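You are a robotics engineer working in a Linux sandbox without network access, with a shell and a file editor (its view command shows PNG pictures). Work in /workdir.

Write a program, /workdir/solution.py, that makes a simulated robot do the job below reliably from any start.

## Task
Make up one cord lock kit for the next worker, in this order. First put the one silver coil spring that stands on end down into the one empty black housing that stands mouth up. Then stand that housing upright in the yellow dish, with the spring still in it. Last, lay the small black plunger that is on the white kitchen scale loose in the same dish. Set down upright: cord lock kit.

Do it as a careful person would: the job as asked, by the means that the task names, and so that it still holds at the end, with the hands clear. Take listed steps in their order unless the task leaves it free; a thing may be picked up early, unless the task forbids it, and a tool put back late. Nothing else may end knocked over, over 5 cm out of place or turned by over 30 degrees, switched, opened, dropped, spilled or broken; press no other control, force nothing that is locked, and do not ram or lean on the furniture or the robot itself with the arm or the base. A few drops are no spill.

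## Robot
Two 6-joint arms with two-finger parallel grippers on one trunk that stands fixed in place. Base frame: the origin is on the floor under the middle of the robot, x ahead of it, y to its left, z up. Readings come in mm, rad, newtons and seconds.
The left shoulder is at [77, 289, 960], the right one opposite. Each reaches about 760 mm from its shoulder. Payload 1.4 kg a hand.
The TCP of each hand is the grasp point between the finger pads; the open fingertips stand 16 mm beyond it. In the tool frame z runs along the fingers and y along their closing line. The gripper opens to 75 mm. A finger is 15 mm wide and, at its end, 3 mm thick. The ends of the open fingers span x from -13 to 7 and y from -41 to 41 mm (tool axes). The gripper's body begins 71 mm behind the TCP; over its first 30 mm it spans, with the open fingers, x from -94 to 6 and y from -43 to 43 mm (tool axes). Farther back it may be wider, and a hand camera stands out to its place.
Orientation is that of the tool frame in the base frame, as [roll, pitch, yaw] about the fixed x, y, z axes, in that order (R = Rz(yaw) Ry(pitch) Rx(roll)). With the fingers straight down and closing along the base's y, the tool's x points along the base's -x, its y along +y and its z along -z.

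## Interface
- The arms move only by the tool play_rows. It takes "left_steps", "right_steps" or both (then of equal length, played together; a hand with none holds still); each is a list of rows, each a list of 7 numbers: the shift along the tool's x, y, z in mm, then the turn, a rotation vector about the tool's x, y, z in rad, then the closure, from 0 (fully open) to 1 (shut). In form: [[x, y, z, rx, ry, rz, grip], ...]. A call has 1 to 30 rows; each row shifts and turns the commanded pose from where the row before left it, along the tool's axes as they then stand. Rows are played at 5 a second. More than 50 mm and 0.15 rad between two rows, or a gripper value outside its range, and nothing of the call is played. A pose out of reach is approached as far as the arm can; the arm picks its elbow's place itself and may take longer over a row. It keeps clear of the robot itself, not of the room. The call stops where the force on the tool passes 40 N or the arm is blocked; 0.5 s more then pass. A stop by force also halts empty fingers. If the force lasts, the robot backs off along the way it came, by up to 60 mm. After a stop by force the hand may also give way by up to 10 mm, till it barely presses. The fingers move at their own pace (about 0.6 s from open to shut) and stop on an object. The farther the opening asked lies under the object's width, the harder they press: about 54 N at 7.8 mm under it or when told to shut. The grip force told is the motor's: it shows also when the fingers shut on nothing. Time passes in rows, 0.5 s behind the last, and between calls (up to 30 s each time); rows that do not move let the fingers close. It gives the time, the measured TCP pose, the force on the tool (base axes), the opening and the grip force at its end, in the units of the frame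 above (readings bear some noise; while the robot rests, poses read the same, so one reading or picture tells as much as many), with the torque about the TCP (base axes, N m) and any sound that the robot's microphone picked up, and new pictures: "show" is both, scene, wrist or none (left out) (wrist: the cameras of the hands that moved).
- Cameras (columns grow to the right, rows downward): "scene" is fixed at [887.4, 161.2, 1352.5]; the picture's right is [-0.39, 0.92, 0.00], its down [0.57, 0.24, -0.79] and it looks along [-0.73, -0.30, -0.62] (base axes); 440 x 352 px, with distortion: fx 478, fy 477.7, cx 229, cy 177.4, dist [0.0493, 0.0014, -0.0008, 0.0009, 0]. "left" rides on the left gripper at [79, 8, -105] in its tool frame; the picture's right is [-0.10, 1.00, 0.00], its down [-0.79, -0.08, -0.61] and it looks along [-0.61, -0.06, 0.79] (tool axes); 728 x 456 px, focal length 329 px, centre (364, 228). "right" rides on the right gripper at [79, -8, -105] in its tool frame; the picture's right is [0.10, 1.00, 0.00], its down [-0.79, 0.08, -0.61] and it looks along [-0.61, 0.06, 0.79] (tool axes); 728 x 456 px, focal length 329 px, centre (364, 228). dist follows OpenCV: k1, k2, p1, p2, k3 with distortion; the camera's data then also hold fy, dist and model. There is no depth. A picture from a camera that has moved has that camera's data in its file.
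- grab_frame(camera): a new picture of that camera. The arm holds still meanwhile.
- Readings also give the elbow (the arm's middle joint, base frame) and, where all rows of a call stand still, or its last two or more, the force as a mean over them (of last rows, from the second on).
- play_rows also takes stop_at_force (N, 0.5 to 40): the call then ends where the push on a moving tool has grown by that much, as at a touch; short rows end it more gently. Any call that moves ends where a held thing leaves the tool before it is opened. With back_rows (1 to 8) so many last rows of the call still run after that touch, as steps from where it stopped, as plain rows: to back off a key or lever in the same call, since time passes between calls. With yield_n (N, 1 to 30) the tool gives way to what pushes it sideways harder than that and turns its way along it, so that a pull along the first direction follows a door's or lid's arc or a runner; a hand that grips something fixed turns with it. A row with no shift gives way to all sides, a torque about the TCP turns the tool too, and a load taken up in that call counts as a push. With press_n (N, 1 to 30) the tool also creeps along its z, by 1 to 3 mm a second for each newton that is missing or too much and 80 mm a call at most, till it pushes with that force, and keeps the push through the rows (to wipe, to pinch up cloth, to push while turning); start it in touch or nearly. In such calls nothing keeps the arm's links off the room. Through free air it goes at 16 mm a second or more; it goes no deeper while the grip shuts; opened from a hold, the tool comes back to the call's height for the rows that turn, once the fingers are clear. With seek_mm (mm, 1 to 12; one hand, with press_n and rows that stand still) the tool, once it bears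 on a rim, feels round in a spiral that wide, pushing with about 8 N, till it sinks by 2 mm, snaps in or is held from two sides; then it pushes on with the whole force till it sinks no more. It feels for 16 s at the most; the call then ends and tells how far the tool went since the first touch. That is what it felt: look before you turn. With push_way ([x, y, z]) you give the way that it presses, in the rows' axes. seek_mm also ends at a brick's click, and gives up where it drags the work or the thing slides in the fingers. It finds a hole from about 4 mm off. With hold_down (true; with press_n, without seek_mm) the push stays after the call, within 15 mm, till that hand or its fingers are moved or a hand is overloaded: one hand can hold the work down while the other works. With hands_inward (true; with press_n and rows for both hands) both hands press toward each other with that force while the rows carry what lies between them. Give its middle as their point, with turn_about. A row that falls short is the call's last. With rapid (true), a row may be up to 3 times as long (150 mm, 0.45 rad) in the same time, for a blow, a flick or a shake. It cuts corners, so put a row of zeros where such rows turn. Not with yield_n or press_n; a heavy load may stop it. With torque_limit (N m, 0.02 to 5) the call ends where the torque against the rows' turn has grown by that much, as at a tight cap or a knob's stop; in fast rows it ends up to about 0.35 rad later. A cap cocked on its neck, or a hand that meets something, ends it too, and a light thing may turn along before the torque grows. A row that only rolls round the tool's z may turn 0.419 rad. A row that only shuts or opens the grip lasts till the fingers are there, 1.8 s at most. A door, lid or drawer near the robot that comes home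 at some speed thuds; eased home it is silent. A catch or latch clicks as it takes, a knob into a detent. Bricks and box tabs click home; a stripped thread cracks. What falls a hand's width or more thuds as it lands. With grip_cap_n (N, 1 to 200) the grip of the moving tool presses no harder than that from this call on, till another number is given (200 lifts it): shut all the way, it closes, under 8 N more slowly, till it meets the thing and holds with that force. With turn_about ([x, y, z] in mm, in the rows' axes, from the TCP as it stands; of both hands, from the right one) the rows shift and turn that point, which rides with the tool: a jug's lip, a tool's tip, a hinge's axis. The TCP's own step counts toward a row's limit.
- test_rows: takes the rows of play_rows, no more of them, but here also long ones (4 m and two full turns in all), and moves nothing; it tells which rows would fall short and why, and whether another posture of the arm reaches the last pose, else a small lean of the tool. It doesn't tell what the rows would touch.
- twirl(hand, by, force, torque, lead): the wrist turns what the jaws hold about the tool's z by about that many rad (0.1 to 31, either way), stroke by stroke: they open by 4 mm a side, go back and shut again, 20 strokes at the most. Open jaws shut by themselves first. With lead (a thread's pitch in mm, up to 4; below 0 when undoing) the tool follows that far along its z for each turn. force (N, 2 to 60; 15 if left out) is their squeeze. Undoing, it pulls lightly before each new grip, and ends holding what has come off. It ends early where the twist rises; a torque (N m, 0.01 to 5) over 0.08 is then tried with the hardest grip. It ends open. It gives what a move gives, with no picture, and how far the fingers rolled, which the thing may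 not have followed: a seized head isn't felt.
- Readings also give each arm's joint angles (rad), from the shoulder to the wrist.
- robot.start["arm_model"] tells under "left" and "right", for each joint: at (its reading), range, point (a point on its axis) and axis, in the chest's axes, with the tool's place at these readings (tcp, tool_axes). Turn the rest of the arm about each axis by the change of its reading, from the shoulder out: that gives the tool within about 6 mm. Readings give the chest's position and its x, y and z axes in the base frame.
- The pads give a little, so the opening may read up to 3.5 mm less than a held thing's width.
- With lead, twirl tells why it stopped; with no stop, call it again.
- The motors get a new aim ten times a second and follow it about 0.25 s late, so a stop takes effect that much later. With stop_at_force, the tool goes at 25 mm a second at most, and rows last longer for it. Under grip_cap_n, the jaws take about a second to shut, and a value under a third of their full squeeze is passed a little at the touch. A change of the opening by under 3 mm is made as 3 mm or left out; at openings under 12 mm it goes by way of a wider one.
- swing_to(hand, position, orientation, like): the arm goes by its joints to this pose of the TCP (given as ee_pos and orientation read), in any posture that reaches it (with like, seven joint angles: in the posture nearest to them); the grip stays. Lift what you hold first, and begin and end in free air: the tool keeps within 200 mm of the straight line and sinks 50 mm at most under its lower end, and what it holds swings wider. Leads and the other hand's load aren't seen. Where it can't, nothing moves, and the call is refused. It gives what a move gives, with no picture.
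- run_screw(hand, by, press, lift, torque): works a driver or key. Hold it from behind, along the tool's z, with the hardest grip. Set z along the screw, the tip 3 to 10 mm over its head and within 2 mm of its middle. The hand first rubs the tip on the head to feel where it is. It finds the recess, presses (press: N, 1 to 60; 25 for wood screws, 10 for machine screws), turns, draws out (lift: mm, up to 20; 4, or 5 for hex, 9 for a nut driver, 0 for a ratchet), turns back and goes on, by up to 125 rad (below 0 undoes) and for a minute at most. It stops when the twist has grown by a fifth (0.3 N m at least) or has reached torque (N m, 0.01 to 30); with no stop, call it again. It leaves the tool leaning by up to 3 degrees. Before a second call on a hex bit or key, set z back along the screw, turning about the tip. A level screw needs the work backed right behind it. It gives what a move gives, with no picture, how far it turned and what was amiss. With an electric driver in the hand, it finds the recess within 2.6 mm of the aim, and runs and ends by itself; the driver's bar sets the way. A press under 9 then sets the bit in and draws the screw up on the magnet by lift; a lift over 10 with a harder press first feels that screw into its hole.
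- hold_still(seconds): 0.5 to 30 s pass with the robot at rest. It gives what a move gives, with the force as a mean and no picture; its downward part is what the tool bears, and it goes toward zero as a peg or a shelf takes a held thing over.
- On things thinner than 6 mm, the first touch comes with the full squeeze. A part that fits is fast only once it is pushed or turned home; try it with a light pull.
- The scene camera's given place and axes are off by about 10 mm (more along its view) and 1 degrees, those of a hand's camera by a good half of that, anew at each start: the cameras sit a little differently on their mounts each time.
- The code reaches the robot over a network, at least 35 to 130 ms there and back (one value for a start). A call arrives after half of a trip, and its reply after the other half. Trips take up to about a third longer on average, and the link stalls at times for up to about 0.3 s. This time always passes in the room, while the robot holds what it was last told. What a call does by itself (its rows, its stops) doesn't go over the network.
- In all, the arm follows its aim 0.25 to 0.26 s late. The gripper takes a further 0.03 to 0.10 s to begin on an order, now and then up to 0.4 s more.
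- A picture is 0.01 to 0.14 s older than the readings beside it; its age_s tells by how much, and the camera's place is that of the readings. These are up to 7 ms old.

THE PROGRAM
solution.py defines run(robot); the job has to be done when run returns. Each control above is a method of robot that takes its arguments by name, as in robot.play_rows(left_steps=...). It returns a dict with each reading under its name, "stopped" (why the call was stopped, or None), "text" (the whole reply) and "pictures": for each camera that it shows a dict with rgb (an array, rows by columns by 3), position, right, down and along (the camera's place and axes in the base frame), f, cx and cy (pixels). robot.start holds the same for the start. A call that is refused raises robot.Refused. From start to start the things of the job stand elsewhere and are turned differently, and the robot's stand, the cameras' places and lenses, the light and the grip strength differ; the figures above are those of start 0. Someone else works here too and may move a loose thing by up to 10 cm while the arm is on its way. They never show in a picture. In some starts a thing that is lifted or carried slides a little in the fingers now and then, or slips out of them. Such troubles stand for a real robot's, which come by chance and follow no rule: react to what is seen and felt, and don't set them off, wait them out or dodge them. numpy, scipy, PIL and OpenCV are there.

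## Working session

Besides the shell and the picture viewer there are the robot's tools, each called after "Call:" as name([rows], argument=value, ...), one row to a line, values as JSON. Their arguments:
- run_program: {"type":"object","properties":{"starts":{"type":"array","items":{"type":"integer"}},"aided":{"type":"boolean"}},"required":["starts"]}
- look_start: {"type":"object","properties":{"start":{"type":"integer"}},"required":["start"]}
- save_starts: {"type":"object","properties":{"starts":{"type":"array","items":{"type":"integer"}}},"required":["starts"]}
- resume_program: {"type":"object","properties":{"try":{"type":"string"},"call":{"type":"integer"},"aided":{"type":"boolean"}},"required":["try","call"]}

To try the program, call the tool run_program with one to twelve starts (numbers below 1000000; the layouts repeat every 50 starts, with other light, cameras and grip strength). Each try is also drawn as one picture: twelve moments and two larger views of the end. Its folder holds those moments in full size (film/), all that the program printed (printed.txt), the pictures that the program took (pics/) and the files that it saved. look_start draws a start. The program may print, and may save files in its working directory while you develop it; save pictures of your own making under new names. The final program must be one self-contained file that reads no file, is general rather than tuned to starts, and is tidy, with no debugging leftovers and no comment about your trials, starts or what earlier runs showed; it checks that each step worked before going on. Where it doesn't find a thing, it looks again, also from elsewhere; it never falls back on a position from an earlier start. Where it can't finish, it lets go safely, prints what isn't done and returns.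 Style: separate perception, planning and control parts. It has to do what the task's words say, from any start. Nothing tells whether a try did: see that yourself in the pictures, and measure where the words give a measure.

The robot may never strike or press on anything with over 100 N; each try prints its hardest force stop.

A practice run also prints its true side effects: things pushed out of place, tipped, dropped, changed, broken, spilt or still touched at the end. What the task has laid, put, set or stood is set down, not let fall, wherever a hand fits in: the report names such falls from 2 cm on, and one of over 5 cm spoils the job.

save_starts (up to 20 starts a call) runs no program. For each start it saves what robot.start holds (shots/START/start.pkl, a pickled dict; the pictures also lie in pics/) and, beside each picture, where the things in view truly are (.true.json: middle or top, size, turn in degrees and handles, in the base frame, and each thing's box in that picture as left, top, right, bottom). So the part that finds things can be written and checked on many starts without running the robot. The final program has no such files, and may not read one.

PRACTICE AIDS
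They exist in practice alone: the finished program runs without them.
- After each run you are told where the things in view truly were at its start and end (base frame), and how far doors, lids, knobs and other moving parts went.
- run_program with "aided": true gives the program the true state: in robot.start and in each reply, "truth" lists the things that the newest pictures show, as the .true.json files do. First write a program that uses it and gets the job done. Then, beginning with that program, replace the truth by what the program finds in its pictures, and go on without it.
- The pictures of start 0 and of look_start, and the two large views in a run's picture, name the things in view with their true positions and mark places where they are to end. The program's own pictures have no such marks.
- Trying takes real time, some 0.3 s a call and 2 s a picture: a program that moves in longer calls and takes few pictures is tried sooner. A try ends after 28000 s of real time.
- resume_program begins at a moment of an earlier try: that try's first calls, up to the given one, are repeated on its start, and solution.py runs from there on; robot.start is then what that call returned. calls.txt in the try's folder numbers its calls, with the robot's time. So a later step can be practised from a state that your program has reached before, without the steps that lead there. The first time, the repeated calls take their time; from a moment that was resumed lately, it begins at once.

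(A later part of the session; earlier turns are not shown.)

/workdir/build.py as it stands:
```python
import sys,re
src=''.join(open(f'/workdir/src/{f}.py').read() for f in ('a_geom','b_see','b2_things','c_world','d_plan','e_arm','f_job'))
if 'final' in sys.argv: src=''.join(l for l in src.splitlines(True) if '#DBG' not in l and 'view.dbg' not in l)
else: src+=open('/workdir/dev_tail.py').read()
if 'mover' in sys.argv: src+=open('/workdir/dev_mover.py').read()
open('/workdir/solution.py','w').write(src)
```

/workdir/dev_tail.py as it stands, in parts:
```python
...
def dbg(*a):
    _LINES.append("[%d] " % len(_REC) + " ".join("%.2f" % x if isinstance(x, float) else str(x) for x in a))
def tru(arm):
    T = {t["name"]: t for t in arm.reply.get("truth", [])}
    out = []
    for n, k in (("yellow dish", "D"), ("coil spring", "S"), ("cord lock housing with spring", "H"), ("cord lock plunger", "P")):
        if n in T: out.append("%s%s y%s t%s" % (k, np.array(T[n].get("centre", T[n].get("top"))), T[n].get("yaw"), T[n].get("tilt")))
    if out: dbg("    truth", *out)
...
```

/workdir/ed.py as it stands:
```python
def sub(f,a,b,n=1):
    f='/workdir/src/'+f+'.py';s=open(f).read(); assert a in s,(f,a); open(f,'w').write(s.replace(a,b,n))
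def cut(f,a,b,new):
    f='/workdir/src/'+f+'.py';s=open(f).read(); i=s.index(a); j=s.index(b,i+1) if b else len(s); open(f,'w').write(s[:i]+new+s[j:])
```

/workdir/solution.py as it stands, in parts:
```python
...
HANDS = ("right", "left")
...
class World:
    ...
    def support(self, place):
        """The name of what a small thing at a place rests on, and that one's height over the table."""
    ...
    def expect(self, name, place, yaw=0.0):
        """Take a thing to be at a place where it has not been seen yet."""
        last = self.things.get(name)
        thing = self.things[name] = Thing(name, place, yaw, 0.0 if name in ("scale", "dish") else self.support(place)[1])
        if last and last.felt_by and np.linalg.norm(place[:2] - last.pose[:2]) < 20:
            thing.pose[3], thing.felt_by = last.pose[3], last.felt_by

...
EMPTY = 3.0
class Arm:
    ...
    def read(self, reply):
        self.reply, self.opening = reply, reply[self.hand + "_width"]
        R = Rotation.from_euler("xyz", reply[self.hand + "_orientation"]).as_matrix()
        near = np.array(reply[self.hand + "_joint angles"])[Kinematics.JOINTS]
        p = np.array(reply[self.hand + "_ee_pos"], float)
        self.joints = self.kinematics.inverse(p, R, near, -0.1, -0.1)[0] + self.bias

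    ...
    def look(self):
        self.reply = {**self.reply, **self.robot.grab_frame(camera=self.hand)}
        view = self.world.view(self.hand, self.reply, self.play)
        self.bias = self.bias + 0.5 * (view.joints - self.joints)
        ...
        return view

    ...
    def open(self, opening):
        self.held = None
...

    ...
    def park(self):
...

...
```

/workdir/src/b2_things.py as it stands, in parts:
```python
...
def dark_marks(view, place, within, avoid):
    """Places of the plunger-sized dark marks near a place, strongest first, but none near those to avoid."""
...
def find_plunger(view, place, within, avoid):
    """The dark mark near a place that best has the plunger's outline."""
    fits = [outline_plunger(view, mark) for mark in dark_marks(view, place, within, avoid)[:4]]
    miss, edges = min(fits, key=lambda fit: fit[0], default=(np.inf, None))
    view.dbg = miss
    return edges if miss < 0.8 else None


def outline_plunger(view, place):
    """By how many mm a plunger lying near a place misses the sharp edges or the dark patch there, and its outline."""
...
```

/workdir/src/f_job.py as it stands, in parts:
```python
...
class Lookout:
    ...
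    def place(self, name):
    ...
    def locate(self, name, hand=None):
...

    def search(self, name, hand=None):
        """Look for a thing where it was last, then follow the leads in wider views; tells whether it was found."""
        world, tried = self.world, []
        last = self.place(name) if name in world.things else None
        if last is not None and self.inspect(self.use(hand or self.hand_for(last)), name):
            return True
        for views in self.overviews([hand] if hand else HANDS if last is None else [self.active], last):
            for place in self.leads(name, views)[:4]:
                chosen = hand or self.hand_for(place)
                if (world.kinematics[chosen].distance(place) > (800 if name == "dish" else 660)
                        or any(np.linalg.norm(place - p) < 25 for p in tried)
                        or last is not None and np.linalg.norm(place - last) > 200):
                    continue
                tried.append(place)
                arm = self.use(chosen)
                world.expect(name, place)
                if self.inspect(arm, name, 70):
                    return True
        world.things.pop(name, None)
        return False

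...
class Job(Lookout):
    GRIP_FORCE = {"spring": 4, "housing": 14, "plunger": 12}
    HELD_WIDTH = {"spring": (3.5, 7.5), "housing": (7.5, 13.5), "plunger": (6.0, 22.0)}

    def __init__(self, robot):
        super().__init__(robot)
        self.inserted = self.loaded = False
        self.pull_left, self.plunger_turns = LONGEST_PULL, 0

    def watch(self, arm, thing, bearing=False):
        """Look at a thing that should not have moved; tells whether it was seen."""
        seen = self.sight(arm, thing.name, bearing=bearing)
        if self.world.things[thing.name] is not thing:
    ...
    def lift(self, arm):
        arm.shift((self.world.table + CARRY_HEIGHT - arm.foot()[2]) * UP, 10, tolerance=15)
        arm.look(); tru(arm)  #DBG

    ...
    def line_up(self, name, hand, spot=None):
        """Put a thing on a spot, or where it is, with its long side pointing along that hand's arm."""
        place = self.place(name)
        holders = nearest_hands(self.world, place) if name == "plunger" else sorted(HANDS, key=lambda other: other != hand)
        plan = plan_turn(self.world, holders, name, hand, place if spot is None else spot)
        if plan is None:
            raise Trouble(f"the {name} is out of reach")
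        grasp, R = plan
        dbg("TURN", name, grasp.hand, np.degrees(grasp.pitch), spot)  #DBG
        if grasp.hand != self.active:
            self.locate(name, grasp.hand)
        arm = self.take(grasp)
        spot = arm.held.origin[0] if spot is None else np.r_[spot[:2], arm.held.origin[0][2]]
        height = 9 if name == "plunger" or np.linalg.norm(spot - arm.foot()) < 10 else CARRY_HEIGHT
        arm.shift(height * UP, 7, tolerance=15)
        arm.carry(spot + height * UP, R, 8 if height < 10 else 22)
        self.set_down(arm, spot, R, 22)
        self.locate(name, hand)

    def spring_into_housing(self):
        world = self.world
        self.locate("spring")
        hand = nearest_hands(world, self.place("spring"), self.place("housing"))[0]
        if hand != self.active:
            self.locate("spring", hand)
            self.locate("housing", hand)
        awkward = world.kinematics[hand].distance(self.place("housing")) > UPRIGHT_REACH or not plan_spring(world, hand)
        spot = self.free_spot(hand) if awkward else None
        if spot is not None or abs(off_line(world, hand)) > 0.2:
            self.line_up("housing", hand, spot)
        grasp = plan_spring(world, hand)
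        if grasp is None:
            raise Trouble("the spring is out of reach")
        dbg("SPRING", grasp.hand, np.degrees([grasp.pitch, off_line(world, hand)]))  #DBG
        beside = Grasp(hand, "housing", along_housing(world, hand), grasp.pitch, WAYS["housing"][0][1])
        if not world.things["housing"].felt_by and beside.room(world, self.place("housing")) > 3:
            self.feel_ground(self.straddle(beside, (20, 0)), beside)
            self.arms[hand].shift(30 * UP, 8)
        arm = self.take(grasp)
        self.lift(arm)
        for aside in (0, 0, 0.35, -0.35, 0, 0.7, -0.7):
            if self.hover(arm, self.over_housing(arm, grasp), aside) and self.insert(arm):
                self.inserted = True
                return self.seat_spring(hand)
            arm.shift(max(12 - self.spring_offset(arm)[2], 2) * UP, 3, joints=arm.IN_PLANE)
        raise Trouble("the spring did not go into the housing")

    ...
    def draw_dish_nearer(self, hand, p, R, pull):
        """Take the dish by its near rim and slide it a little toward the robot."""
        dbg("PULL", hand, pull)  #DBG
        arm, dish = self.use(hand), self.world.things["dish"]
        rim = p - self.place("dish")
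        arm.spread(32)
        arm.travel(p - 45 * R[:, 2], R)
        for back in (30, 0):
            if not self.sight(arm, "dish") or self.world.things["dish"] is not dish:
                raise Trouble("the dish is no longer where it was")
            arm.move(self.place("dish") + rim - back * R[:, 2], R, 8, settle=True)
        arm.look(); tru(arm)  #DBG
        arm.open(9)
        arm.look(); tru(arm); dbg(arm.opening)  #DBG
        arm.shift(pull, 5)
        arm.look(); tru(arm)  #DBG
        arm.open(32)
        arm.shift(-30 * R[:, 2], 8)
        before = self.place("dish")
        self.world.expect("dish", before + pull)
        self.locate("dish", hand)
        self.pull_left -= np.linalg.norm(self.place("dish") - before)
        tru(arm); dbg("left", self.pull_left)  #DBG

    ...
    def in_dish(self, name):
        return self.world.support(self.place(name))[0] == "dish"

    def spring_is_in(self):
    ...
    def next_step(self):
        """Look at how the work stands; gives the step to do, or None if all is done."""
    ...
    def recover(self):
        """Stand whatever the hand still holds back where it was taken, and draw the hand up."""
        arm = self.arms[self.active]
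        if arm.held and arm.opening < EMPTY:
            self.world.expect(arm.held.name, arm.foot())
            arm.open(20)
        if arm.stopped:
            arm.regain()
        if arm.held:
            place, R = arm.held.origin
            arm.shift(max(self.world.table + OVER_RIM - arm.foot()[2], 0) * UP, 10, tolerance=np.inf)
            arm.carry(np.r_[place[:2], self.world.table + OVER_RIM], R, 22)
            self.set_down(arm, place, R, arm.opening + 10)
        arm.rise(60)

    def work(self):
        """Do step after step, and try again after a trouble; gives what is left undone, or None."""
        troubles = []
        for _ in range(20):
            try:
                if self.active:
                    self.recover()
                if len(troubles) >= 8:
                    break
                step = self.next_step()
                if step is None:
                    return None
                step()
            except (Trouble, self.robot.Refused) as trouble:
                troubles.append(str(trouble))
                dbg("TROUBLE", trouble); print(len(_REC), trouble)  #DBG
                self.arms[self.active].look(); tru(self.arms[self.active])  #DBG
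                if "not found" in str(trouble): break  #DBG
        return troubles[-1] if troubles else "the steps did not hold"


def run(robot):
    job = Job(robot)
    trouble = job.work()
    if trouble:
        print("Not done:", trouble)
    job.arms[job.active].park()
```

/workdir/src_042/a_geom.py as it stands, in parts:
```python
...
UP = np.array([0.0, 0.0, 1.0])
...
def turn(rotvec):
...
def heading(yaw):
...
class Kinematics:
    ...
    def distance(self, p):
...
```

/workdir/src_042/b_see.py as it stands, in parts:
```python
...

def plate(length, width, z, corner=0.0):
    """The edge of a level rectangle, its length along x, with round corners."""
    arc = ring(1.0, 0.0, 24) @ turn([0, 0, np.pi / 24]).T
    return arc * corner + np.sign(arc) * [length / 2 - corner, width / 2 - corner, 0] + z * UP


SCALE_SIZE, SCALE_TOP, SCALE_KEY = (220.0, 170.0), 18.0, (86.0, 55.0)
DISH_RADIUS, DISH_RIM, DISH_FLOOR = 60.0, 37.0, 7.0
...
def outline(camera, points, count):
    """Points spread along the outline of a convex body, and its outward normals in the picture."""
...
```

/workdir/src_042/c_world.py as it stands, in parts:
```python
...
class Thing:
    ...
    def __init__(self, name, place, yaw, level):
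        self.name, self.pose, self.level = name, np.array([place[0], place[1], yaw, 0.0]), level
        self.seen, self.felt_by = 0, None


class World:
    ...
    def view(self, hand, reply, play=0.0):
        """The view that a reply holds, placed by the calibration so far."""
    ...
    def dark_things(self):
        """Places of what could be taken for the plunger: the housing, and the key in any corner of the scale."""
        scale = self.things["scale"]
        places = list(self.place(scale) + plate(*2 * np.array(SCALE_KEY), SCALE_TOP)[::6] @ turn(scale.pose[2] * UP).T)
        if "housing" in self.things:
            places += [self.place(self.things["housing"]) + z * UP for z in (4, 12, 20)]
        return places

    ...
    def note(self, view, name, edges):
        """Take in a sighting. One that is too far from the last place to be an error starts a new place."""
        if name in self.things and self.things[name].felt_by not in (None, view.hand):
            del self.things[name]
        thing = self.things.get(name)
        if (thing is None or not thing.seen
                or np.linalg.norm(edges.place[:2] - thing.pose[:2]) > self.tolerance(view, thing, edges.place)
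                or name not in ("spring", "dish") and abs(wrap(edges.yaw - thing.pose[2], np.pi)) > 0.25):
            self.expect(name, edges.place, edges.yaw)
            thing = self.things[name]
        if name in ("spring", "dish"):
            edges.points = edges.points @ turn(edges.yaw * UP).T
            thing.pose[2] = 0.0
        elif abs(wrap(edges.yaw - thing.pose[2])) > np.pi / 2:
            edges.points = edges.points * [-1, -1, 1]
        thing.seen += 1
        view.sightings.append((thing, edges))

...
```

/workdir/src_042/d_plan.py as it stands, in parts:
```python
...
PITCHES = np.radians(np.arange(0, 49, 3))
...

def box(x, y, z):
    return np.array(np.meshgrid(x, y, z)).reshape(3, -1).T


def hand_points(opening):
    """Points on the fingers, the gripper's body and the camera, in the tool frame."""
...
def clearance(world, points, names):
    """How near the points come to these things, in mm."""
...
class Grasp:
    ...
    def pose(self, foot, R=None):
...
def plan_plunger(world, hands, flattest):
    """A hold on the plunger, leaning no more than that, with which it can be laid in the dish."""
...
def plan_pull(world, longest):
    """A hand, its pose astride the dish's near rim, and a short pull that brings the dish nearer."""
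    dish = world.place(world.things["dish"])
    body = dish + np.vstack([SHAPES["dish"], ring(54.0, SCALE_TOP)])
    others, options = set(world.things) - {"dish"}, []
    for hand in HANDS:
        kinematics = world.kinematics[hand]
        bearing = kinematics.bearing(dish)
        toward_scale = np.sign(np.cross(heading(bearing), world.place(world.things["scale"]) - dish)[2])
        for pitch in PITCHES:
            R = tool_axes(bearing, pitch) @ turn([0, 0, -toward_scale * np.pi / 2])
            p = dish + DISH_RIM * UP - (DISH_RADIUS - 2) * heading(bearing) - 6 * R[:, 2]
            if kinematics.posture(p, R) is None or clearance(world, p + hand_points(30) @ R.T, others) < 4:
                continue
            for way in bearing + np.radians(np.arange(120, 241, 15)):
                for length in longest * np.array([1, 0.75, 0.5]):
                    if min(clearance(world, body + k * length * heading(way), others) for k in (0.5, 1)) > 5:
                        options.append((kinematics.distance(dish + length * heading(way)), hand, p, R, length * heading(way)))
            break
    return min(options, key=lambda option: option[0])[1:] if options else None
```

View /workdir/m1.png

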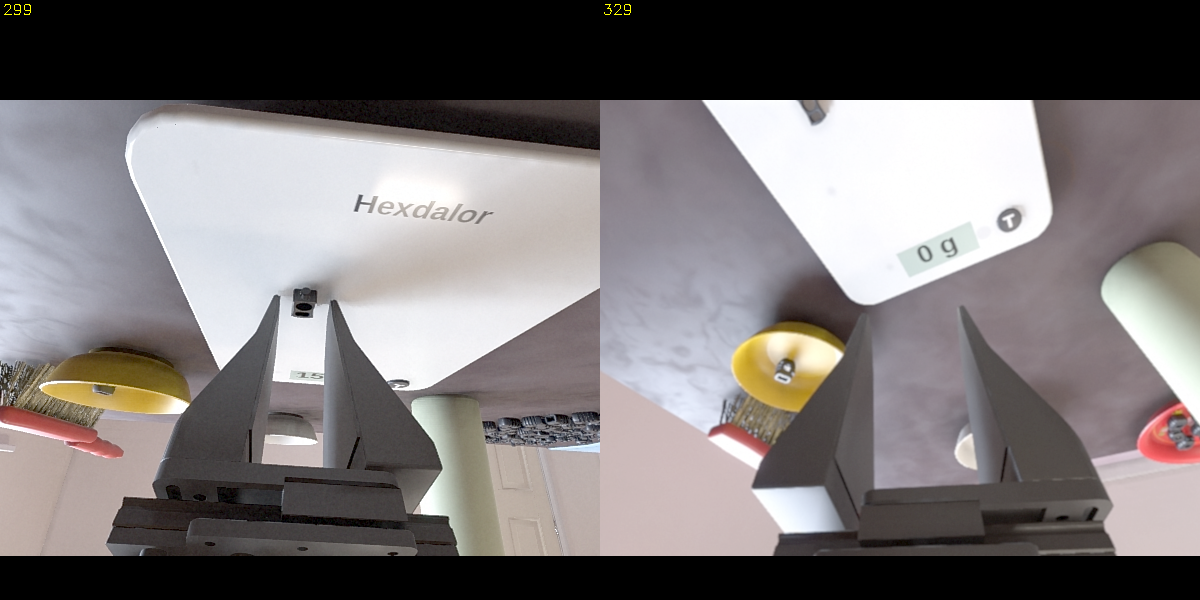

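```bash
cd /workdir; python - <<'E'
from ed import *
sub('b2_things','''    """The dark mark near a place that best has the plunger's outline."""
    fits = [outline_plunger(view, mark) for mark in dark_marks(view, place, within, avoid)[:4]]
''','''    """The dark mark at a place, or else within some mm of it, that best has the plunger's outline."""
    marks = dark_marks(view, place, within, avoid)
    fits = [outline_plunger(view, mark) for mark in [m for m in marks if np.linalg.norm(m - place) < 12] or marks[:4]]
''')
sub('c_world','''        """Places of what could be taken for the plunger: the housing, and the key in any corner of the scale."""
        scale = self.things["scale"]
        places = list(self.place(scale) + plate(*2 * np.array(SCALE_KEY), SCALE_TOP)[::6] @ turn(scale.pose[2] * UP).T)
''','''        """Places of what could be taken for the plunger: the housing, and the panel at either end of the scale."""
        scale = self.things["scale"]
        panels = box([-SCALE_PANEL[0], SCALE_PANEL[0]], np.linspace(-1, 1, 9) * SCALE_PANEL[1], [SCALE_TOP])
        places = list(self.place(scale) + panels @ turn(scale.pose[2] * UP).T)
''')
sub('b_see','SCALE_SIZE, SCALE_TOP, SCALE_KEY','SCALE_SIZE, SCALE_TOP, SCALE_PANEL')
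sub('d_plan','''def box(x, y, z):
    return np.array(np.meshgrid(x, y, z)).reshape(3, -1).T


''','')
sub('b_see','''def plate(length''','''def box(x, y, z):
    return np.array(np.meshgrid(x, y, z)).reshape(3, -1).T


def plate(length''')
sub('c_world','self.seen, self.felt_by = 0, None','self.seen, self.seen_by, self.felt_by = 0, None, None')
sub('c_world','        thing.seen += 1\n','        thing.seen, thing.seen_by = thing.seen + 1, view.hand\n')
sub('f_job','''    def search(self, name''','''    def make_known(self, name, hand):
        """Have that hand look at a thing, unless it was the last to do so."""
        if self.world.things[name].seen_by != hand:
            self.locate(name, hand)

    def search(self, name''')
sub('f_job','''        if grasp.hand != self.active:
            self.locate(name, grasp.hand)
''','''        self.make_known(name, grasp.hand)
''')
sub('f_job','''        if hand != self.active:
            self.locate("spring", hand)
            self.locate("housing", hand)
''','''        self.make_known("spring", hand)
        self.make_known("housing", hand)
''')
sub('f_job','''        if grasp.hand != self.active:
            self.locate("dish", grasp.hand)
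''','''        self.make_known("dish", grasp.hand)
''')
sub('f_job','''        if grasp.hand != self.active:
            self.locate("plunger", grasp.hand)
            grasp = plan_plunger(world, [grasp.hand], PITCHES[-1]) or grasp
''','''        self.make_known("plunger", grasp.hand)
        grasp = plan_plunger(world, [grasp.hand], PITCHES[-1]) or grasp
''')
sub('f_job','if "not found" in str(trouble): break','if sum("not found" in t for t in troubles) > 1: break')
sub('d_plan','''                    if min(clearance(world, body + k * length * heading(way), others) for k in (0.5, 1)) > 5:
                        options.append((kinematics.distance(dish + length * heading(way)), hand, p, R, length * heading(way)))
''','''                    pull = length * heading(way)
                    swept = np.vstack([body + pull / 2, body + pull])
                    if clearance(world, swept, others) > 5 and clearance(world, swept, ["housing"]) > 18:
                        options.append((kinematics.distance(dish + pull), hand, p, R, pull))
''')
E
grep -n "seen_by\|make_known" src/*.py; python build.py; python t85.py 0.55; python t9.py 2>&1 | tail -40
```

```text
src/c_world.py:13:        self.seen, self.seen_by, self.felt_by = 0, None, None
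src/c_world.py:123:        thing.seen, thing.seen_by = thing.seen + 1, view.hand
src/f_job.py:165:    def make_known(self, name, hand):
src/f_job.py:167:        if self.world.things[name].seen_by != hand:
src/f_job.py:323:        self.make_known(name, grasp.hand)
src/f_job.py:336:        self.make_known("spring", hand)
src/f_job.py:337:        self.make_known("housing", hand)
src/f_job.py:513:        self.make_known("dish", grasp.hand)
src/f_job.py:528:        self.make_known("plunger", grasp.hand)
12 174 [0.3 0.4 0.4 0.5 0.5]
 0 T r p 0 by  46 S r p 0 room  18  12 hroom   0 | H r p 6 off    0 | P r p21>21 o23 off  -48 sep 33 z1 0.3s
 1 T r p 0 by -30 S r p 0 room  64  56 hroom  32 | H r p15 off    0 | P r p30>30 o23 off  -41 sep 31 z1 0.4s
 2 T l p 0 by -66 S l p 0 room 100 100 hroom  63 | H l p33 off    0 | P l p 0>33 o23 off   10 sep 29 z5 1.0s
 3 T r p 0 by -23 S r p 0 room  44  39 hroom  42 | H r p39 off    0 | P r p 0>39 o23 off  -40 sep 31 z6 1.0s
 4 T r p 0 by -80 S r p 0 room  51  44 hroom  82 | H l p27 off   88 | P l p 0>27 o23 off   22 sep 31 z5 1.2s
 5 MOVE [-32. -32.] T r p 0 by -83 S r p 0 room  65  60 hroom  64 | H l p27 off  -86 | P l p 0>24 o23 off   11 sep 28 z4 0.8s
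 6 T r p 0 by  54 S r p 0 room  66  60 hroom  73 | H r p42 off    0 | P r p21>42 o23 off  -52 sep 29 z4 1.3s
 7 T r p 0 by -14 S r p 0 room  47  42 hroom  48 | H l p45 off   88 | P l p 0>45 o23 off   20 sep 29 z7 1.2s
 8 T r p 0 by -46 S r p 0 room  63  55 hroom  81 | H r p39 off    0 | P r p 3>39 o23 off  -41 sep 30 z6 1.1s
 9 T r p 0 by  61 S r p 0 room  35  30 hroom  53 PULL r 33 | H r p45 off    0 PT l p12 by  41 mv39 | P r p33>48 o23 off    0 sep 28 z3 1.9s
10 MOVE [-53. -53.] T r p 6 by -60 S r p 0 room  84  76 hroom  44 | H r p 9 off    0 | P r p39>39 o23 off  -54 sep 31 z1 0.4s
11 MOVE [-101.   27.] T l p21 by  55 S l p 0 room  84  79 hroom  37 | H l p33 off    0 | P l p 0>33 o23 off   17 sep 31 z5 1.2s
12 T r p 0 by  70 S r p 0 room  31  26 hroom  30 | H r p15 off    0 | P r p 0>15 o23 off  -47 sep 33 z3 1.3s
13                S r p 0 room   8   3 hroom  31 | H r p 0 off   -4 | P r p 0> 0 o23 off  -51 sep 30 z1 0.2s
14 MOVE [-30.   0.] T r p 0 by -27 S r p 0 room  84  78 hroom  81 PULL r 33 | H r p45 off    0 | P l p18>48 o23 off   20 sep 32 z5 1.9s
15 T l p 0 by -59 S l p 0 room  32  28 hroom  37 | H l p21 off    0 | P r p27>27 o23 off   59 sep 34 z1 0.6s
16 MOVE [-145.  -39.] T r p42 by -56 S r p 0 room  37  33 hroom  36 PULL r 30 | H r p42 off    0 | P l p15>48 o23 off   20 sep 29 z5 1.6s
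17 T r p 0 by -70 S r p 0 room   6   4 hroom   8 PULL l 33 | H l p45 off   77 | P l p 0>45 o23 off   18 sep 30 z7 1.5s
18 T r p 0 by -43 S r p 0 room  61  57 hroom  60 | H r p27 off    0 | P r p21>27 o23 off  -54 sep 32 z2 1.1s
19 MOVE [-43. -12.] T r p 0 by  51 S r p 0 room 100 100 hroom  23 | H r p39 off    0 | P r p30>39 o23 off  -41 sep 31 z2 1.1s
20 T r p 0 by  55 S r p 0 room  41  36 hroom  39 | H r p30 off    0 | P r p30>30 o23 off  -49 sep 29 z1 0.8s
21 T r p 0 by  67 S r p 0 room  29  24 hroom  27 | H r p33 off    0 | P r p 0>33 o23 off  -48 sep 31 z5 1.2s
22 T r p 0 by  58 S r p 0 room  60  56 hroom  63 | H r p42 off    0 | P r p42>42 o23 off  -37 sep 31 z1 0.9s
23 MOVE [-58. -16.] T r p 6 by -10 S r p 0 room  63  52 hroom  43 | H l p15 off  -83 | P l p 0>15 o23 off   21 sep 34 z3 1.6s
24 T r p 0 by -33 S r p 0 room  47  43 hroom  46 | H r p33 off    0 | P r p24>33 o23 off  -49 sep 28 z2 1.2s
25 T r p 0 by  31 S r p 0 room   7   0 hroom  29 | H r p15 off    0 | P r p 6>15 o23 off  -51 sep 31 z2 1.5s
26 T r p 0 by -15 S r p 0 room  55  49 hroom  68 | H r p15 off    0 | P r p 3>15 o23 off  -51 sep 31 z3 1.1s
27 MOVE [-72. -19.] T r p 9 by -40 S r p 0 room  77  72 hroom  76 | H r p39 off    0 PT l p39 by  35 mv39 | P r p36>42 o23 off    0 sep 33 z2 1.5s
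28 T l p 0 by  83 S l p 0 room  61  49 hroom   9 | H l p18 off    0 | P r p42>42 o23 off  -58 sep 38 z1 0.6s
29 T r p 0 by  84 S r p 0 room 100  97 hroom  74 | H r p33 off    0 | P r p 6>33 o23 off  -49 sep 28 z5 1.2s
30 T l p 0 by  67 S l p 0 room  72  67 hroom  30 | H l p27 off    0 | P l p 0>24 o23 off   17 sep 30 z4 1.3s
31 T r p 0 by -76 S r p 0 room  30  25 hroom  30 | H r p45 off    0 | P l p 0>42 o23 off   32 sep 30 z6 0.8s
32 T r p 0 by -25 S r p 0 room  62  50 hroom  11 | H r p 3 off    0 | P r p24>24 o23 off  -43 sep 33 z1 0.3s
33 T r p 0 by -32 S r p 0 room  56  48 hroom  76 | H r p 0 off    0 | P r p21>21 o23 off  -54 sep 33 z1 0.3s
34 T r p 0 by -48 S r p 0 room  48  44 hroom  43 | H r p33 off    0 | P r p 0>30 o23 off  -47 sep 31 z5 1.1s
```

```bash
cd /workdir; python build.py mover
```

```text
(no output)
```

Call:
run_program(starts=[1,8,15,20,23,28,32,34], aided=true)

```text
start 1: the program ran to its end; ended at 620 s after 303 calls; force stops 0; side effects: none; picture: runs/044_start1/film.png
truly, at the start (base frame, mm): coil spring middle [468.0, -225.0, 758.0], turned -161.0 degrees; housing pocket top [393.0, -80.0, 752.0], turned -117.0 degrees; cord lock housing with spring middle [393.0, -80.0, 762.0], turned -117.0 degrees; yellow dish top [533.0, -80.0, 757.0], turned 167.0 degrees; cord lock plunger middle [481.0, 70.0, 771.0], turned 90.0 degrees; kitchen scale middle [515.0, 100.0, 759.0], turned 90.0 degrees; yellow parts dish middle [533.0, -80.0, 769.0], turned 167.0 degrees; kitchen scale tare button middle [601.0, 155.0, 769.0], slid to -0.0 (shut 0.0, open 2.0); green drinking bottle middle [715.0, 250.0, 849.0], turned 90.0 degrees
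truly, at the end (base frame, mm): housing pocket top [500.0, -119.0, 759.0], turned -156.0 degrees; cord lock housing with spring middle [500.0, -119.0, 769.0], turned -156.0 degrees; yellow dish top [499.0, -102.0, 757.0], turned 168.0 degrees; cord lock plunger middle [486.0, -90.0, 760.0], turned 92.0 degrees; yellow parts dish middle [499.0, -102.0, 769.0], turned 168.0 degrees; kitchen scale middle [515.0, 100.0, 759.0], turned 90.0 degrees
truly, parts that move: kitchen scale tare button slides from 0 (shut) to 2 (open) mm: -0 at the start, -0 to -0 on the way, -0 at the end
kind 0
103 MOVED housing [ 26.5 -42.3   0.9]
201 MOVED dish [-36.4 -21.5   0.0]

start 8: the program ran to its end; ended at 700 s after 330 calls; force stops 0; side effects: none; picture: runs/044_start8/film.png
truly, at the start (base frame, mm): coil spring middle [344.0, -158.0, 758.0], turned -25.0 degrees; housing pocket top [456.0, -158.0, 752.0], turned -114.0 degrees; cord lock housing with spring middle [456.0, -158.0, 762.0], turned -114.0 degrees; yellow dish top [681.0, -128.0, 757.0], turned 164.0 degrees; cord lock plunger middle [416.0, 11.0, 771.0], turned 90.0 degrees; kitchen scale middle [450.0, 41.0, 759.0], turned 90.0 degrees; kitchen scale tare button middle [536.0, 96.0, 769.0], slid to -0.0 (shut 0.0, open 2.0); bottle cap middle [650.0, 191.0, 940.0], turned 90.0 degrees; green drinking bottle middle [650.0, 191.0, 849.0], turned 90.0 degrees; yellow parts dish middle [681.0, -128.0, 769.0], turned 164.0 degrees; hand brush middle [750.0, -249.0, 789.0], turned 180.0 degrees
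truly, at the end (base frame, mm): coil spring middle [674.0, -147.0, 768.0], turned -29.0 degrees; housing pocket top [675.0, -147.0, 759.0], turned -164.0 degrees; cord lock housing with spring middle [675.0, -147.0, 769.0], turned -164.0 degrees; yellow dish top [681.0, -128.0, 757.0], turned 165.0 degrees; cord lock plunger middle [663.0, -119.0, 760.0], turned 88.0 degrees; bottle cap middle [650.0, 191.0, 940.0], turned 90.0 degrees; green drinking bottle middle [650.0, 191.0, 849.0], turned 90.0 degrees; kitchen scale tare button middle [536.0, 96.0, 769.0], slid to -0.0 (shut 0.0, open 2.0); kitchen scale middle [450.0, 41.0, 759.0], turned 90.0 degrees
truly, parts that move: kitchen scale tare button slides from 0 (shut) to 2 (open) mm: -0 at the start, -0 to -0 on the way, -0 at the end
kind 1
107 MOVED spring [ -0.4 -49.0  -0.8]
111 the spring is no longer where it was
259 DROP
261 the plunger is not in the hand
287 the plunger was not found

start 15: the program ran to its end; ended at 785 s after 378 calls; force stops 0; side effects: none; picture: runs/044_start15/film.png
truly, at the start (base frame, mm): coil spring middle [355.0, 83.0, 758.0], turned -72.0 degrees; housing pocket top [415.0, 101.0, 752.0], turned -150.0 degrees; cord lock housing with spring middle [415.0, 101.0, 762.0], turned -150.0 degrees; yellow dish top [358.0, -168.0, 757.0], turned 96.0 degrees; cord lock plunger middle [520.0, -24.0, 771.0], turned 0.0 degrees; yellow parts dish middle [358.0, -168.0, 769.0], turned 96.0 degrees; hand brush middle [260.0, -358.0, 789.0], turned 90.0 degrees; kitchen scale middle [550.0, -58.0, 759.0], turned 0.0 degrees; kitchen scale tare button middle [605.0, -144.0, 769.0], slid to -0.0 (shut 0.0, open 2.0); white parts dish middle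 [520.0, -330.0, 769.0], turned 0.0 degrees; green drinking bottle middle [700.0, -258.0, 849.0], turned 0.0 degrees
truly, at the end (base frame, mm): housing pocket top [340.0, -168.0, 759.0], turned 121.0 degrees; cord lock housing with spring middle [340.0, -168.0, 769.0], turned 121.0 degrees; yellow dish top [358.0, -168.0, 757.0], turned 96.0 degrees; cord lock plunger middle [372.0, -163.0, 760.0], turned -66.0 degrees; hand brush middle [260.0, -358.0, 789.0], turned 90.0 degrees; yellow parts dish middle [358.0, -168.0, 769.0], turned 96.0 degrees; white parts dish middle [520.0, -330.0, 769.0], turned 0.0 degrees; bottle cap middle [700.0, -258.0, 940.0], turned 0.0 degrees
truly, parts that move: kitchen scale tare button slides from 0 (shut) to 2 (open) mm: -0 at the start, -0 to -0 on the way, -0 at the end
kind 1
104 MOVED spring [45.1 72.1 -0.4]
108 the spring is no longer where it was
214 MOVED housing [43.6 24.3 -0.0]
218 the housing is no longer where it was
311 DROP
313 the plunger is not in the hand
334 the plunger was not found

start 20: the program ran to its end; ended at 728 s after 361 calls; force stops 0; side effects: none; picture: runs/044_start20/film.png
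truly, at the start (base frame, mm): coil spring middle [365.0, -75.0, 758.0], turned -72.0 degrees; housing pocket top [328.0, -21.0, 752.0], turned -9.0 degrees; cord lock housing with spring middle [328.0, -21.0, 762.0], turned -9.0 degrees; yellow dish top [594.0, -24.0, 757.0], turned 171.0 degrees; cord lock plunger middle [419.0, 120.0, 771.0], turned 90.0 degrees; kitchen scale middle [453.0, 150.0, 759.0], turned 90.0 degrees; kitchen scale tare button middle [539.0, 205.0, 769.0], slid to -0.0 (shut 0.0, open 2.0); bottle cap middle [653.0, 300.0, 940.0], turned 90.0 degrees; green drinking bottle middle [653.0, 300.0, 849.0], turned 90.0 degrees; yellow parts dish middle [594.0, -24.0, 769.0], turned 171.0 degrees
truly, at the end (base frame, mm): coil spring middle [593.0, -44.0, 768.0], turned -68.0 degrees; housing pocket top [594.0, -43.0, 759.0], turned 27.0 degrees; cord lock housing with spring middle [594.0, -43.0, 769.0], turned 27.0 degrees; yellow dish top [594.0, -24.0, 757.0], turned 171.0 degrees; cord lock plunger middle [565.0, -26.0, 760.0], turned 123.0 degrees; kitchen scale middle [453.0, 150.0, 759.0], turned 90.0 degrees; bottle cap middle [653.0, 300.0, 940.0], turned 90.0 degrees; kitchen scale tare button middle [539.0, 205.0, 769.0], slid to -0.0 (shut 0.0, open 2.0); green drinking bottle middle [653.0, 300.0, 849.0], turned 90.0 degrees; cord lock housing middle [615.0, 527.0, 756.0], turned 79.0 degrees; cord lock plunger middle [606.0, 556.0, 753.0], turned 119.0 degrees; cord lock plunger middle [630.0, 509.0, 753.0], turned 169.0 degrees; cord lock housing middle [640.0, 490.0, 756.0], turned 119.0 degrees; cord lock plunger middle [624.0, 551.0, 759.0], turned -11.0 degrees; cord lock plunger middle [608.0, 576.0, 755.0], turned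 146.0 degrees
truly, parts that move: kitchen scale tare button slides from 0 (shut) to 2 (open) mm: -0 at the start, -0 to -0 on the way, -0 at the end
kind 1
106 MOVED spring [  0.2 -83.1   1.6]
110 the spring is no longer where it was
215 MOVED housing [ 42.1 -73.8   0.0]
222 the housing is no longer where it was
296 DROP
298 the plunger is not in the hand
319 the plunger was not found

start 23: the program ran to its end; ended at 891 s after 421 calls; force stops 0; side effects: none; picture: runs/044_start23/film.png
truly, at the start (base frame, mm): coil spring middle [364.0, -119.0, 758.0], turned 72.0 degrees; housing pocket top [383.0, 52.0, 752.0], turned 62.0 degrees; cord lock housing with spring middle [383.0, 52.0, 762.0], turned 62.0 degrees; yellow dish top [492.0, 8.0, 757.0], turned -146.0 degrees; cord lock plunger middle [405.0, 170.0, 771.0], turned 90.0 degrees; kitchen scale middle [439.0, 200.0, 759.0], turned 90.0 degrees; kitchen scale tare button middle [525.0, 255.0, 769.0], slid to -0.0 (shut 0.0, open 2.0); yellow parts dish middle [492.0, 8.0, 769.0], turned -146.0 degrees; bottle cap middle [639.0, 350.0, 940.0], turned 90.0 degrees; green drinking bottle middle [639.0, 350.0, 849.0], turned 90.0 degrees; hand brush middle [739.0, -90.0, 789.0], turned -180.0 degrees
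truly, at the end (base frame, mm): coil spring middle [439.0, 20.0, 768.0], turned 9.0 degrees; housing pocket top [440.0, 21.0, 759.0], turned -35.0 degrees; cord lock housing with spring middle [440.0, 21.0, 769.0], turned -35.0 degrees; yellow dish top [454.0, 29.0, 757.0], turned -150.0 degrees; cord lock plunger middle [457.0, 48.0, 760.0], turned 56.0 degrees; kitchen scale middle [439.0, 200.0, 759.0], turned 90.0 degrees; kitchen scale tare button middle [525.0, 255.0, 769.0], slid to -0.0 (shut 0.0, open 2.0); green drinking bottle middle [639.0, 350.0, 849.0], turned 90.0 degrees
truly, parts that move: kitchen scale tare button slides from 0 (shut) to 2 (open) mm: -0 at the start, -0 to -0 on the way, -0 at the end
kind 0
134 MOVED housing [ 73.9 -41.0   0.5]
153 the housing has been turned
305 MOVED dish [-39.4  20.1  -0.0]
376 MOVED plunger [66.8 -0.6 -1.0]
379 the plunger is no longer where it was

start 28: the program ran to its end; ended at 778 s after 375 calls; force stops 0; side effects: none; picture: runs/044_start28/film.png
truly, at the start (base frame, mm): coil spring middle [283.0, -112.0, 758.0], turned -82.0 degrees; housing pocket top [397.0, 101.0, 752.0], turned -114.0 degrees; cord lock housing with spring middle [397.0, 101.0, 762.0], turned -114.0 degrees; yellow dish top [454.0, -76.0, 757.0], turned 23.0 degrees; cord lock plunger middle [366.0, 184.0, 771.0], turned 90.0 degrees; kitchen scale middle [400.0, 214.0, 759.0], turned 90.0 degrees; kitchen scale tare button middle [486.0, 269.0, 769.0], slid to -0.0 (shut 0.0, open 2.0); yellow parts dish middle [454.0, -76.0, 769.0], turned 23.0 degrees; bottle cap middle [600.0, 364.0, 940.0], turned 90.0 degrees; green drinking bottle middle [600.0, 364.0, 849.0], turned 90.0 degrees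; hand brush middle [700.0, -76.0, 789.0], turned -180.0 degrees
truly, at the end (base frame, mm): housing pocket top [397.0, -106.0, 759.0], turned -50.0 degrees; cord lock housing with spring middle [397.0, -106.0, 769.0], turned -50.0 degrees; yellow dish top [414.0, -106.0, 757.0], turned 16.0 degrees; cord lock plunger middle [426.0, -125.0, 760.0], turned 138.0 degrees; kitchen scale middle [400.0, 214.0, 759.0], turned 90.0 degrees; kitchen scale tare button middle [486.0, 269.0, 769.0], slid to -0.0 (shut 0.0, open 2.0); yellow parts dish middle [414.0, -106.0, 769.0], turned 16.0 degrees
truly, parts that move: kitchen scale tare button slides from 0 (shut) to 2 (open) mm: -0 at the start, -0 to -0 on the way, -0 at the end
kind 0
103 MOVED housing [ 64.1 -16.8  -0.7]
135 the housing has been turned
294 MOVED dish [-37.2 -32.1   0.0]

start 32: the program ran to its end; ended at 699 s after 346 calls; force stops 0; side effects: none; picture: runs/044_start32/film.png
truly, at the start (base frame, mm): coil spring middle [325.0, -170.0, 758.0], turned 165.0 degrees; housing pocket top [362.0, -19.0, 752.0], turned -112.0 degrees; cord lock housing with spring middle [362.0, -19.0, 762.0], turned -112.0 degrees; yellow dish top [480.0, -100.0, 757.0], turned -50.0 degrees; cord lock plunger middle [452.0, 70.0, 771.0], turned 90.0 degrees; kitchen scale middle [486.0, 100.0, 759.0], turned 90.0 degrees; yellow parts dish middle [480.0, -100.0, 769.0], turned -50.0 degrees; kitchen scale tare button middle [572.0, 155.0, 769.0], slid to -0.0 (shut 0.0, open 2.0); green drinking bottle middle [686.0, 250.0, 849.0], turned 90.0 degrees; cord lock housing middle [590.0, 440.0, 756.0], turned 119.0 degrees; hand brush middle [786.0, -190.0, 789.0], turned 180.0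 degrees; cord lock housing middle [615.0, 430.0, 756.0], turned 46.0 degrees; cord lock plunger middle [580.0, 459.0, 753.0], turned 169.0 degrees; cord lock housing middle [638.0, 414.0, 756.0], turned -10.0 degrees; cord lock housing middle [657.0, 396.0, 756.0], turned -119.0 degrees; cord lock housing middle [565.0, 477.0, 756.0], turned 79.0 degrees
truly, at the end (base frame, mm): housing pocket top [481.0, -115.0, 759.0], turned -154.0 degrees; cord lock housing with spring middle [481.0, -115.0, 769.0], turned -154.0 degrees; yellow dish top [480.0, -100.0, 757.0], turned -50.0 degrees; cord lock plunger middle [476.0, -83.0, 760.0], turned 95.0 degrees; cord lock housing middle [565.0, 477.0, 756.0], turned 79.0 degrees; cord lock plunger middle [556.0, 505.0, 753.0], turned 119.0 degrees; cord lock plunger middle [558.0, 526.0, 755.0], turned 146.0 degrees; cord lock plunger middle [580.0, 459.0, 753.0], turned 169.0 degrees; cord lock plunger middle [574.0, 501.0, 759.0], turned -11.0 degrees; cord lock housing middle [590.0, 440.0, 756.0], turned 119.0 degrees; cord lock plunger middle [574.0, 501.0, 753.0], turned -74.0 degrees; cord lock plunger middle [589.0, 489.0, 759.0], turned -151.0 degrees; cord lock plunger middle [577.0, 517.0, 753.0], turned -99.0 degrees; cord lock plunger middle [593.0, 471.0, 753.0], turned 29.0 degrees; cord lock plunger middle [589.0, 489.0, 753.0], turned 72.0 degrees; cord lock plunger middle [568.0, 543.0, 753.0], turned 60.0 degrees
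truly, parts that move: kitchen scale tare button slides from 0 (shut) to 2 (open) mm: -0 at the start, -0 to -0 on the way, -0 at the end
kind 1
106 MOVED spring [ 36.4 -36.2   2.0]
110 the spring is no longer where it was
207 MOVED housing [-46.0  45.5  -0.3]
211 the housing is no longer where it was
278 DROP
280 the plunger is not in the hand
302 the plunger was not found

start 34: the program ran to its end; ended at 793 s after 374 calls; force stops 0; side effects: none; picture: runs/044_start34/film.png
truly, at the start (base frame, mm): coil spring middle [354.0, -120.0, 758.0], turned 136.0 degrees; housing pocket top [339.0, -192.0, 752.0], turned 69.0 degrees; cord lock housing with spring middle [339.0, -192.0, 762.0], turned 69.0 degrees; yellow dish top [633.0, -111.0, 757.0], turned -172.0 degrees; cord lock plunger middle [366.0, 30.0, 771.0], turned 90.0 degrees; kitchen scale middle [400.0, 60.0, 759.0], turned 90.0 degrees; kitchen scale tare button middle [486.0, 115.0, 769.0], slid to -0.0 (shut 0.0, open 2.0); hand brush middle [700.0, -230.0, 789.0], turned 180.0 degrees; bottle cap middle [600.0, 210.0, 940.0], turned 90.0 degrees; yellow parts dish middle [633.0, -111.0, 769.0], turned -172.0 degrees; green drinking bottle middle [600.0, 210.0, 849.0], turned 90.0 degrees
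truly, at the end (base frame, mm): coil spring middle [634.0, -125.0, 768.0], turned 109.0 degrees; housing pocket top [634.0, -126.0, 759.0], turned 18.0 degrees; cord lock housing with spring middle [634.0, -126.0, 769.0], turned 18.0 degrees; yellow dish top [633.0, -111.0, 757.0], turned -172.0 degrees; cord lock plunger middle [606.0, -100.0, 760.0], turned 105.0 degrees; bottle cap middle [600.0, 210.0, 940.0], turned 90.0 degrees; green drinking bottle middle [600.0, 210.0, 849.0], turned 90.0 degrees; kitchen scale tare button middle [486.0, 115.0, 769.0], slid to -0.0 (shut 0.0, open 2.0); kitchen scale middle [400.0, 60.0, 759.0], turned 90.0 degrees; cord lock housing middle [615.0, 527.0, 756.0], turned 79.0 degrees; cord lock plunger middle [630.0, 509.0, 753.0], turned 169.0 degrees; cord lock housing middle [640.0, 490.0, 756.0], turned 119.0 degrees; cord lock plunger middle [624.0, 551.0, 759.0], turned -11.0 degrees; cord lock plunger middle [639.0, 539.0, 759.0], turned -151.0 degrees; cord lock plunger middle [643.0, 521.0, 753.0], turned 29.0 degrees
truly, parts that move: kitchen scale tare button slides from 0 (shut) to 2 (open) mm: -0 at the start, -0 to -0 on the way, -0 at the end
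kind 1
110 MOVED spring [55.7 34.6  1.0]
117 the spring is no longer in view
232 MOVED housing [64.3 17.6  1.1]
236 the housing is no longer where it was
309 DROP
311 the plunger is not in the hand
332 the plunger was not found
```

```bash
cd /workdir; grep -E "PULL|\] left " runs/0{29,30,34,36,39,40,41,42,43,44}_*/dbg.txt; awk '{n=substr($1,2,length($1)-2)+0; if(n>=275&&n<=295)print}' runs/044_start28/dbg.txt | grep -v cal | sed -E 's/ +/ /g' | cut -c1-120
```

```text
runs/029_start116/dbg.txt:[150] PULL right [-38.3 -14.5   0.0]
runs/029_start116/dbg.txt:[167] left 8.59
runs/034_start109/dbg.txt:[136] PULL right [-38.2 -14.9   0.0]
runs/034_start109/dbg.txt:[153] left 7.75
runs/036_start117/dbg.txt:[172] PULL left [-38.8  13.2   0.0]
runs/036_start117/dbg.txt:[189] left 39.11
runs/036_start117/dbg.txt:[199] PULL left [-37.0  12.6   0.0]
runs/036_start117/dbg.txt:[216] left 9.85
runs/039_start114/dbg.txt:[139] PULL right [-38.1 -15.3   0.0]
runs/039_start114/dbg.txt:[157] left 3.39
runs/040_start209/dbg.txt:[154] PULL right [-38.3 -14.6   0.0]
runs/040_start209/dbg.txt:[171] left 3.98
runs/040_start214/dbg.txt:[156] PULL right [-37.9 -15.7   0.0]
runs/040_start214/dbg.txt:[173] left 0.29
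runs/040_start216/dbg.txt:[144] PULL right [-38.4 -14.4   0.0]
runs/040_start216/dbg.txt:[161] left 1.97
runs/040_start217/dbg.txt:[163] PULL left [-38.7  13.5   0.0]
runs/040_start217/dbg.txt:[180] left 7.65
runs/041_start214/dbg.txt:[143] PULL right [-37.9 -15.6   0.0]
runs/041_start214/dbg.txt:[161] left 0.74
runs/041_start259/dbg.txt:[125] PULL right [-38.3 -14.7   0.0]
runs/041_start259/dbg.txt:[142] left 4.07
runs/041_start264/dbg.txt:[126] PULL right [-37.8 -15.8   0.0]
runs/041_start264/dbg.txt:[143] left 3.16
runs/041_start266/dbg.txt:[134] PULL right [-38.4 -14.5   0.0]
runs/041_start266/dbg.txt:[151] left 5.00
runs/042_start264/dbg.txt:[181] PULL right [-37.8 -15.8   0.0]
runs/042_start264/dbg.txt:[198] left 5.45
runs/042_start309/dbg.txt:[140] PULL right [-38.3 -14.7   0.0]
runs/042_start309/dbg.txt:[157] left 6.34
runs/042_start316/dbg.txt:[134] PULL right [-38.4 -14.5   0.0]
runs/042_start316/dbg.txt:[151] left 3.85
runs/043_start12/dbg.txt:[177] PULL right [-33.3 -23.9   0.0]
runs/043_start12/dbg.txt:[193] left -4.97
runs/043_start19/dbg.txt:[252] PULL right [-38.2 -14.9   0.0]
runs/043_start19/dbg.txt:[268] left 2.42
runs/043_start2/dbg.txt:[145] PULL left [-41.0  -1.8   0.0]
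runs/043_start2/dbg.txt:[161] left 0.26
runs/043_start5/dbg.txt:[287] PULL left [-39.2  12.2   0.0]
runs/044_start1/dbg.txt:[185] PULL right [-31.4 -26.4   0.0]
runs/044_start1/dbg.txt:[201] left -1.26
runs/044_start23/dbg.txt:[289] PULL left [-34.0  22.9   0.0]
runs/044_start23/dbg.txt:[305] left -3.29
runs/044_start28/dbg.txt:[257] PULL right [-35.2 -21.0   0.0]
runs/044_start28/dbg.txt:[294] left -8.30
[275] mv r 2 False lag [ -2.9 4.9 -15.2 5.0 -0.4 -2.3] miss [-2.3 0.6 -5.9]
[276] mv r 5 False lag [-0.1 -6.4 -5.2 5.2 7.0 5.0] miss [-0.9 1.7 -0.4]
[277] mv r 1 False lag [-2.6 14.5 -3.1 6.4 3.7 2.8] miss [-0.4 -0.1 -1.0]
[279] mv r 12 False lag [-2.2 9.2 -5.1 -4.0 6.1 -5.6] miss [-1.7 -0.4 -0.6]
[280] see dish [ 4.3 -2.2 -1.2] 0 0
[281] mv r 2 True lag [-2.8 4.0 -7.8 -0.3 3.1 -1.1] miss [-2.2 1.3 -0.3]
[282] see dish [ 0.5 0.8 -0.9] 0 0
[283] mv r 4 True lag [ -2.8 4.9 -11.4 3.6 1.5 -2.8] miss [-1.0 0.1 -0.4]
[284] truth D[453.0 -77.0 757.0] y23.0 tNone S[462.0 83.0 761.0] y-119.0 t0 H[462.0 83.0 762.0] y-29.0 t0 P[366.0 184.0 
[286] truth D[444.0 -83.0 757.0] y21.0 tNone S[462.0 83.0 761.0] y-119.0 t0 H[462.0 83.0 762.0] y-29.0 t0 P[366.0 184.0 
[286] 9.90
[287] mv r 9 False lag [ 1.2 -7.2 -1.9 4.1 1.4 3.4] miss [ 1.8 -0.0 0.2]
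[288] truth D[ 414.0 -106.0 757.0] y16.0 tNone S[462.0 83.0 761.0] y-119.0 t0 H[462.0 83.0 762.0] y-29.0 t0 P[366.0 184.
[290] mv r 4 False lag [ 3.0 -9.3 -16.8 5.9 2.3 5.7] miss [-0.8 -0.8 -0.7]
[291] mv r 15 False lag [ -3.0 18.3 -23.4 12.3 -0.9 3.6] miss [-0.6 -1.0 -1.0]
[292] see dish [ -1.7 -12.0 -0.7] 0 0
[293] mv r 4 False lag [-1.4 -8.6 -6.0 -1.0 -3.1 -8.7] miss [-0.8 1.1 -1.3]
[294] see dish [-0.6 1.6 -0.5] 0 0
[294] truth D[ 414.0 -106.0 757.0] y16.0 tNone S[462.0 83.0 761.0] y-119.0 t0 H[462.0 83.0 762.0] y-29.0 t0 P[366.0 184.
[294] left -8.30
[294] MOVED dish [-37.2 -32.1 0.0]
[295] mv r 12 False lag [ -9.4 -11.9 -4.8 6.1 -5.3 -16.5] miss [2.4 1.2 1.3]
```

```bash
cd /workdir; python - <<'E'
from ed import *
import re
s=open('src/f_job.py').read()
s=s.replace('arm.look(); tru(arm)','peek(arm)').replace('self.arms[self.active].look(); tru(self.arms[self.active])','peek(self.arms[self.active])')
open('src/f_job.py','w').write(s)
t=open('dev_tail.py').read()
t=t.replace('''def tru(arm):
    T = {t["name"]: t for t in arm.reply.get("truth", [])}''','''def peek(arm):
    tru(arm, arm.robot.grab_frame(camera=arm.hand))
def tru(arm, reply=None):
    T = {t["name"]: t for t in (reply or arm.reply).get("truth", [])}''')
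open('dev_tail.py','w').write(t)
sub('f_job','''        peek(arm)  #DBG
        arm.open(9)
''','''        peek(arm)  #DBG
        before, allowed = self.place("dish"), self.pull_left
        self.pull_left -= np.linalg.norm(pull)
        arm.open(9)
''')
sub('f_job','''        before = self.place("dish")
        self.world.expect("dish", before + pull)
        self.locate("dish", hand)
        self.pull_left -= np.linalg.norm(self.place("dish") - before)
''','''        self.world.expect("dish", before + pull)
        self.locate("dish", hand)
        self.pull_left = allowed - np.linalg.norm(self.place("dish") - before)
''')
sub('f_job','''        return self.world.support(self.place(name))[0] == "dish"
''','''        return name in self.world.things and self.world.support(self.place(name))[0] == "dish"
''')
cut('f_job','    def work(self):',None,'''    def work(self):
        """Do step after step, and try again after a trouble; gives the trouble that ended the work, or None."""
        troubles = []
        for _ in range(self.MOST_STEPS):
            try:
                self.recover()
                step = self.next_step()
                if step is None:
                    return None
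                step()
            except (Trouble, self.robot.Refused) as trouble:
                troubles.append(str(trouble))
                dbg("TROUBLE", trouble); print(len(_REC), trouble); peek(self.arms[self.active])  #DBG
                if sum("not found" in t for t in troubles) > 1: break  #DBG
                if len(troubles) >= self.MOST_TROUBLES:
                    break
        return troubles[-1] if troubles else "the steps did not hold"

    def withdraw(self):
        """Let go of whatever is held and take the hands clear of the work."""
        for _ in range(3):
            try:
                self.recover()
                return self.arms[self.active or HANDS[0]].park()
            except (Trouble, self.robot.Refused) as trouble:
                print("While withdrawing:", trouble)

    def undone(self):
        steps = {"putting the spring into the housing": self.loaded,
                 "standing the housing in the dish": self.in_dish("housing"),
                 "laying the plunger in the dish": self.in_dish("plunger")}
        return [step for step, done in steps.items() if not done] or ["the last check of the kit"]


def run(robot):
    job = Job(robot)
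    try:
        trouble = job.work()
    finally:
        job.withdraw()
    if trouble:
        print(f"Not done: {', '.join(job.undone())}, because {trouble}")
''')
sub('f_job','''        arm = self.arms[self.active]
        if arm.held and arm.opening < EMPTY:''','''        if self.active is None:
            return
        arm = self.arms[self.active]
        if arm.held and arm.opening < EMPTY:''')
sub('f_job','''    HELD_WIDTH = {"spring": (3.5, 7.5), "housing": (7.5, 13.5), "plunger": (6.0, 22.0)}
''','''    HELD_WIDTH = {"spring": (3.5, 7.5), "housing": (7.5, 13.5), "plunger": (6.0, 22.0)}
    MOST_STEPS, MOST_TROUBLES = 20, 8
''')
E
grep -n "look()" src/*.py | grep DBG; grep -h "gripped" runs/04[0-4]_*/dbg.txt | awk '{print $3, int($4)}' | sort | uniq -c; python build.py; python -m pyflakes solution.py 2>&1 | head
```

```text
      4 housing 10
     91 housing 11
      2 plunger 10
      5 plunger 16
      9 plunger 8
     31 plunger 9
     52 spring 5
python3.13: No module named pyflakes
```

```bash
cd /workdir; python - <<'E'
from ed import *
sub('f_job','"plunger": (6.0, 22.0)}','"plunger": (6.5, 13.0)}')
E
python build.py; python -c "import solution"; cp -r src src_045
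```

```text
(no output)
```

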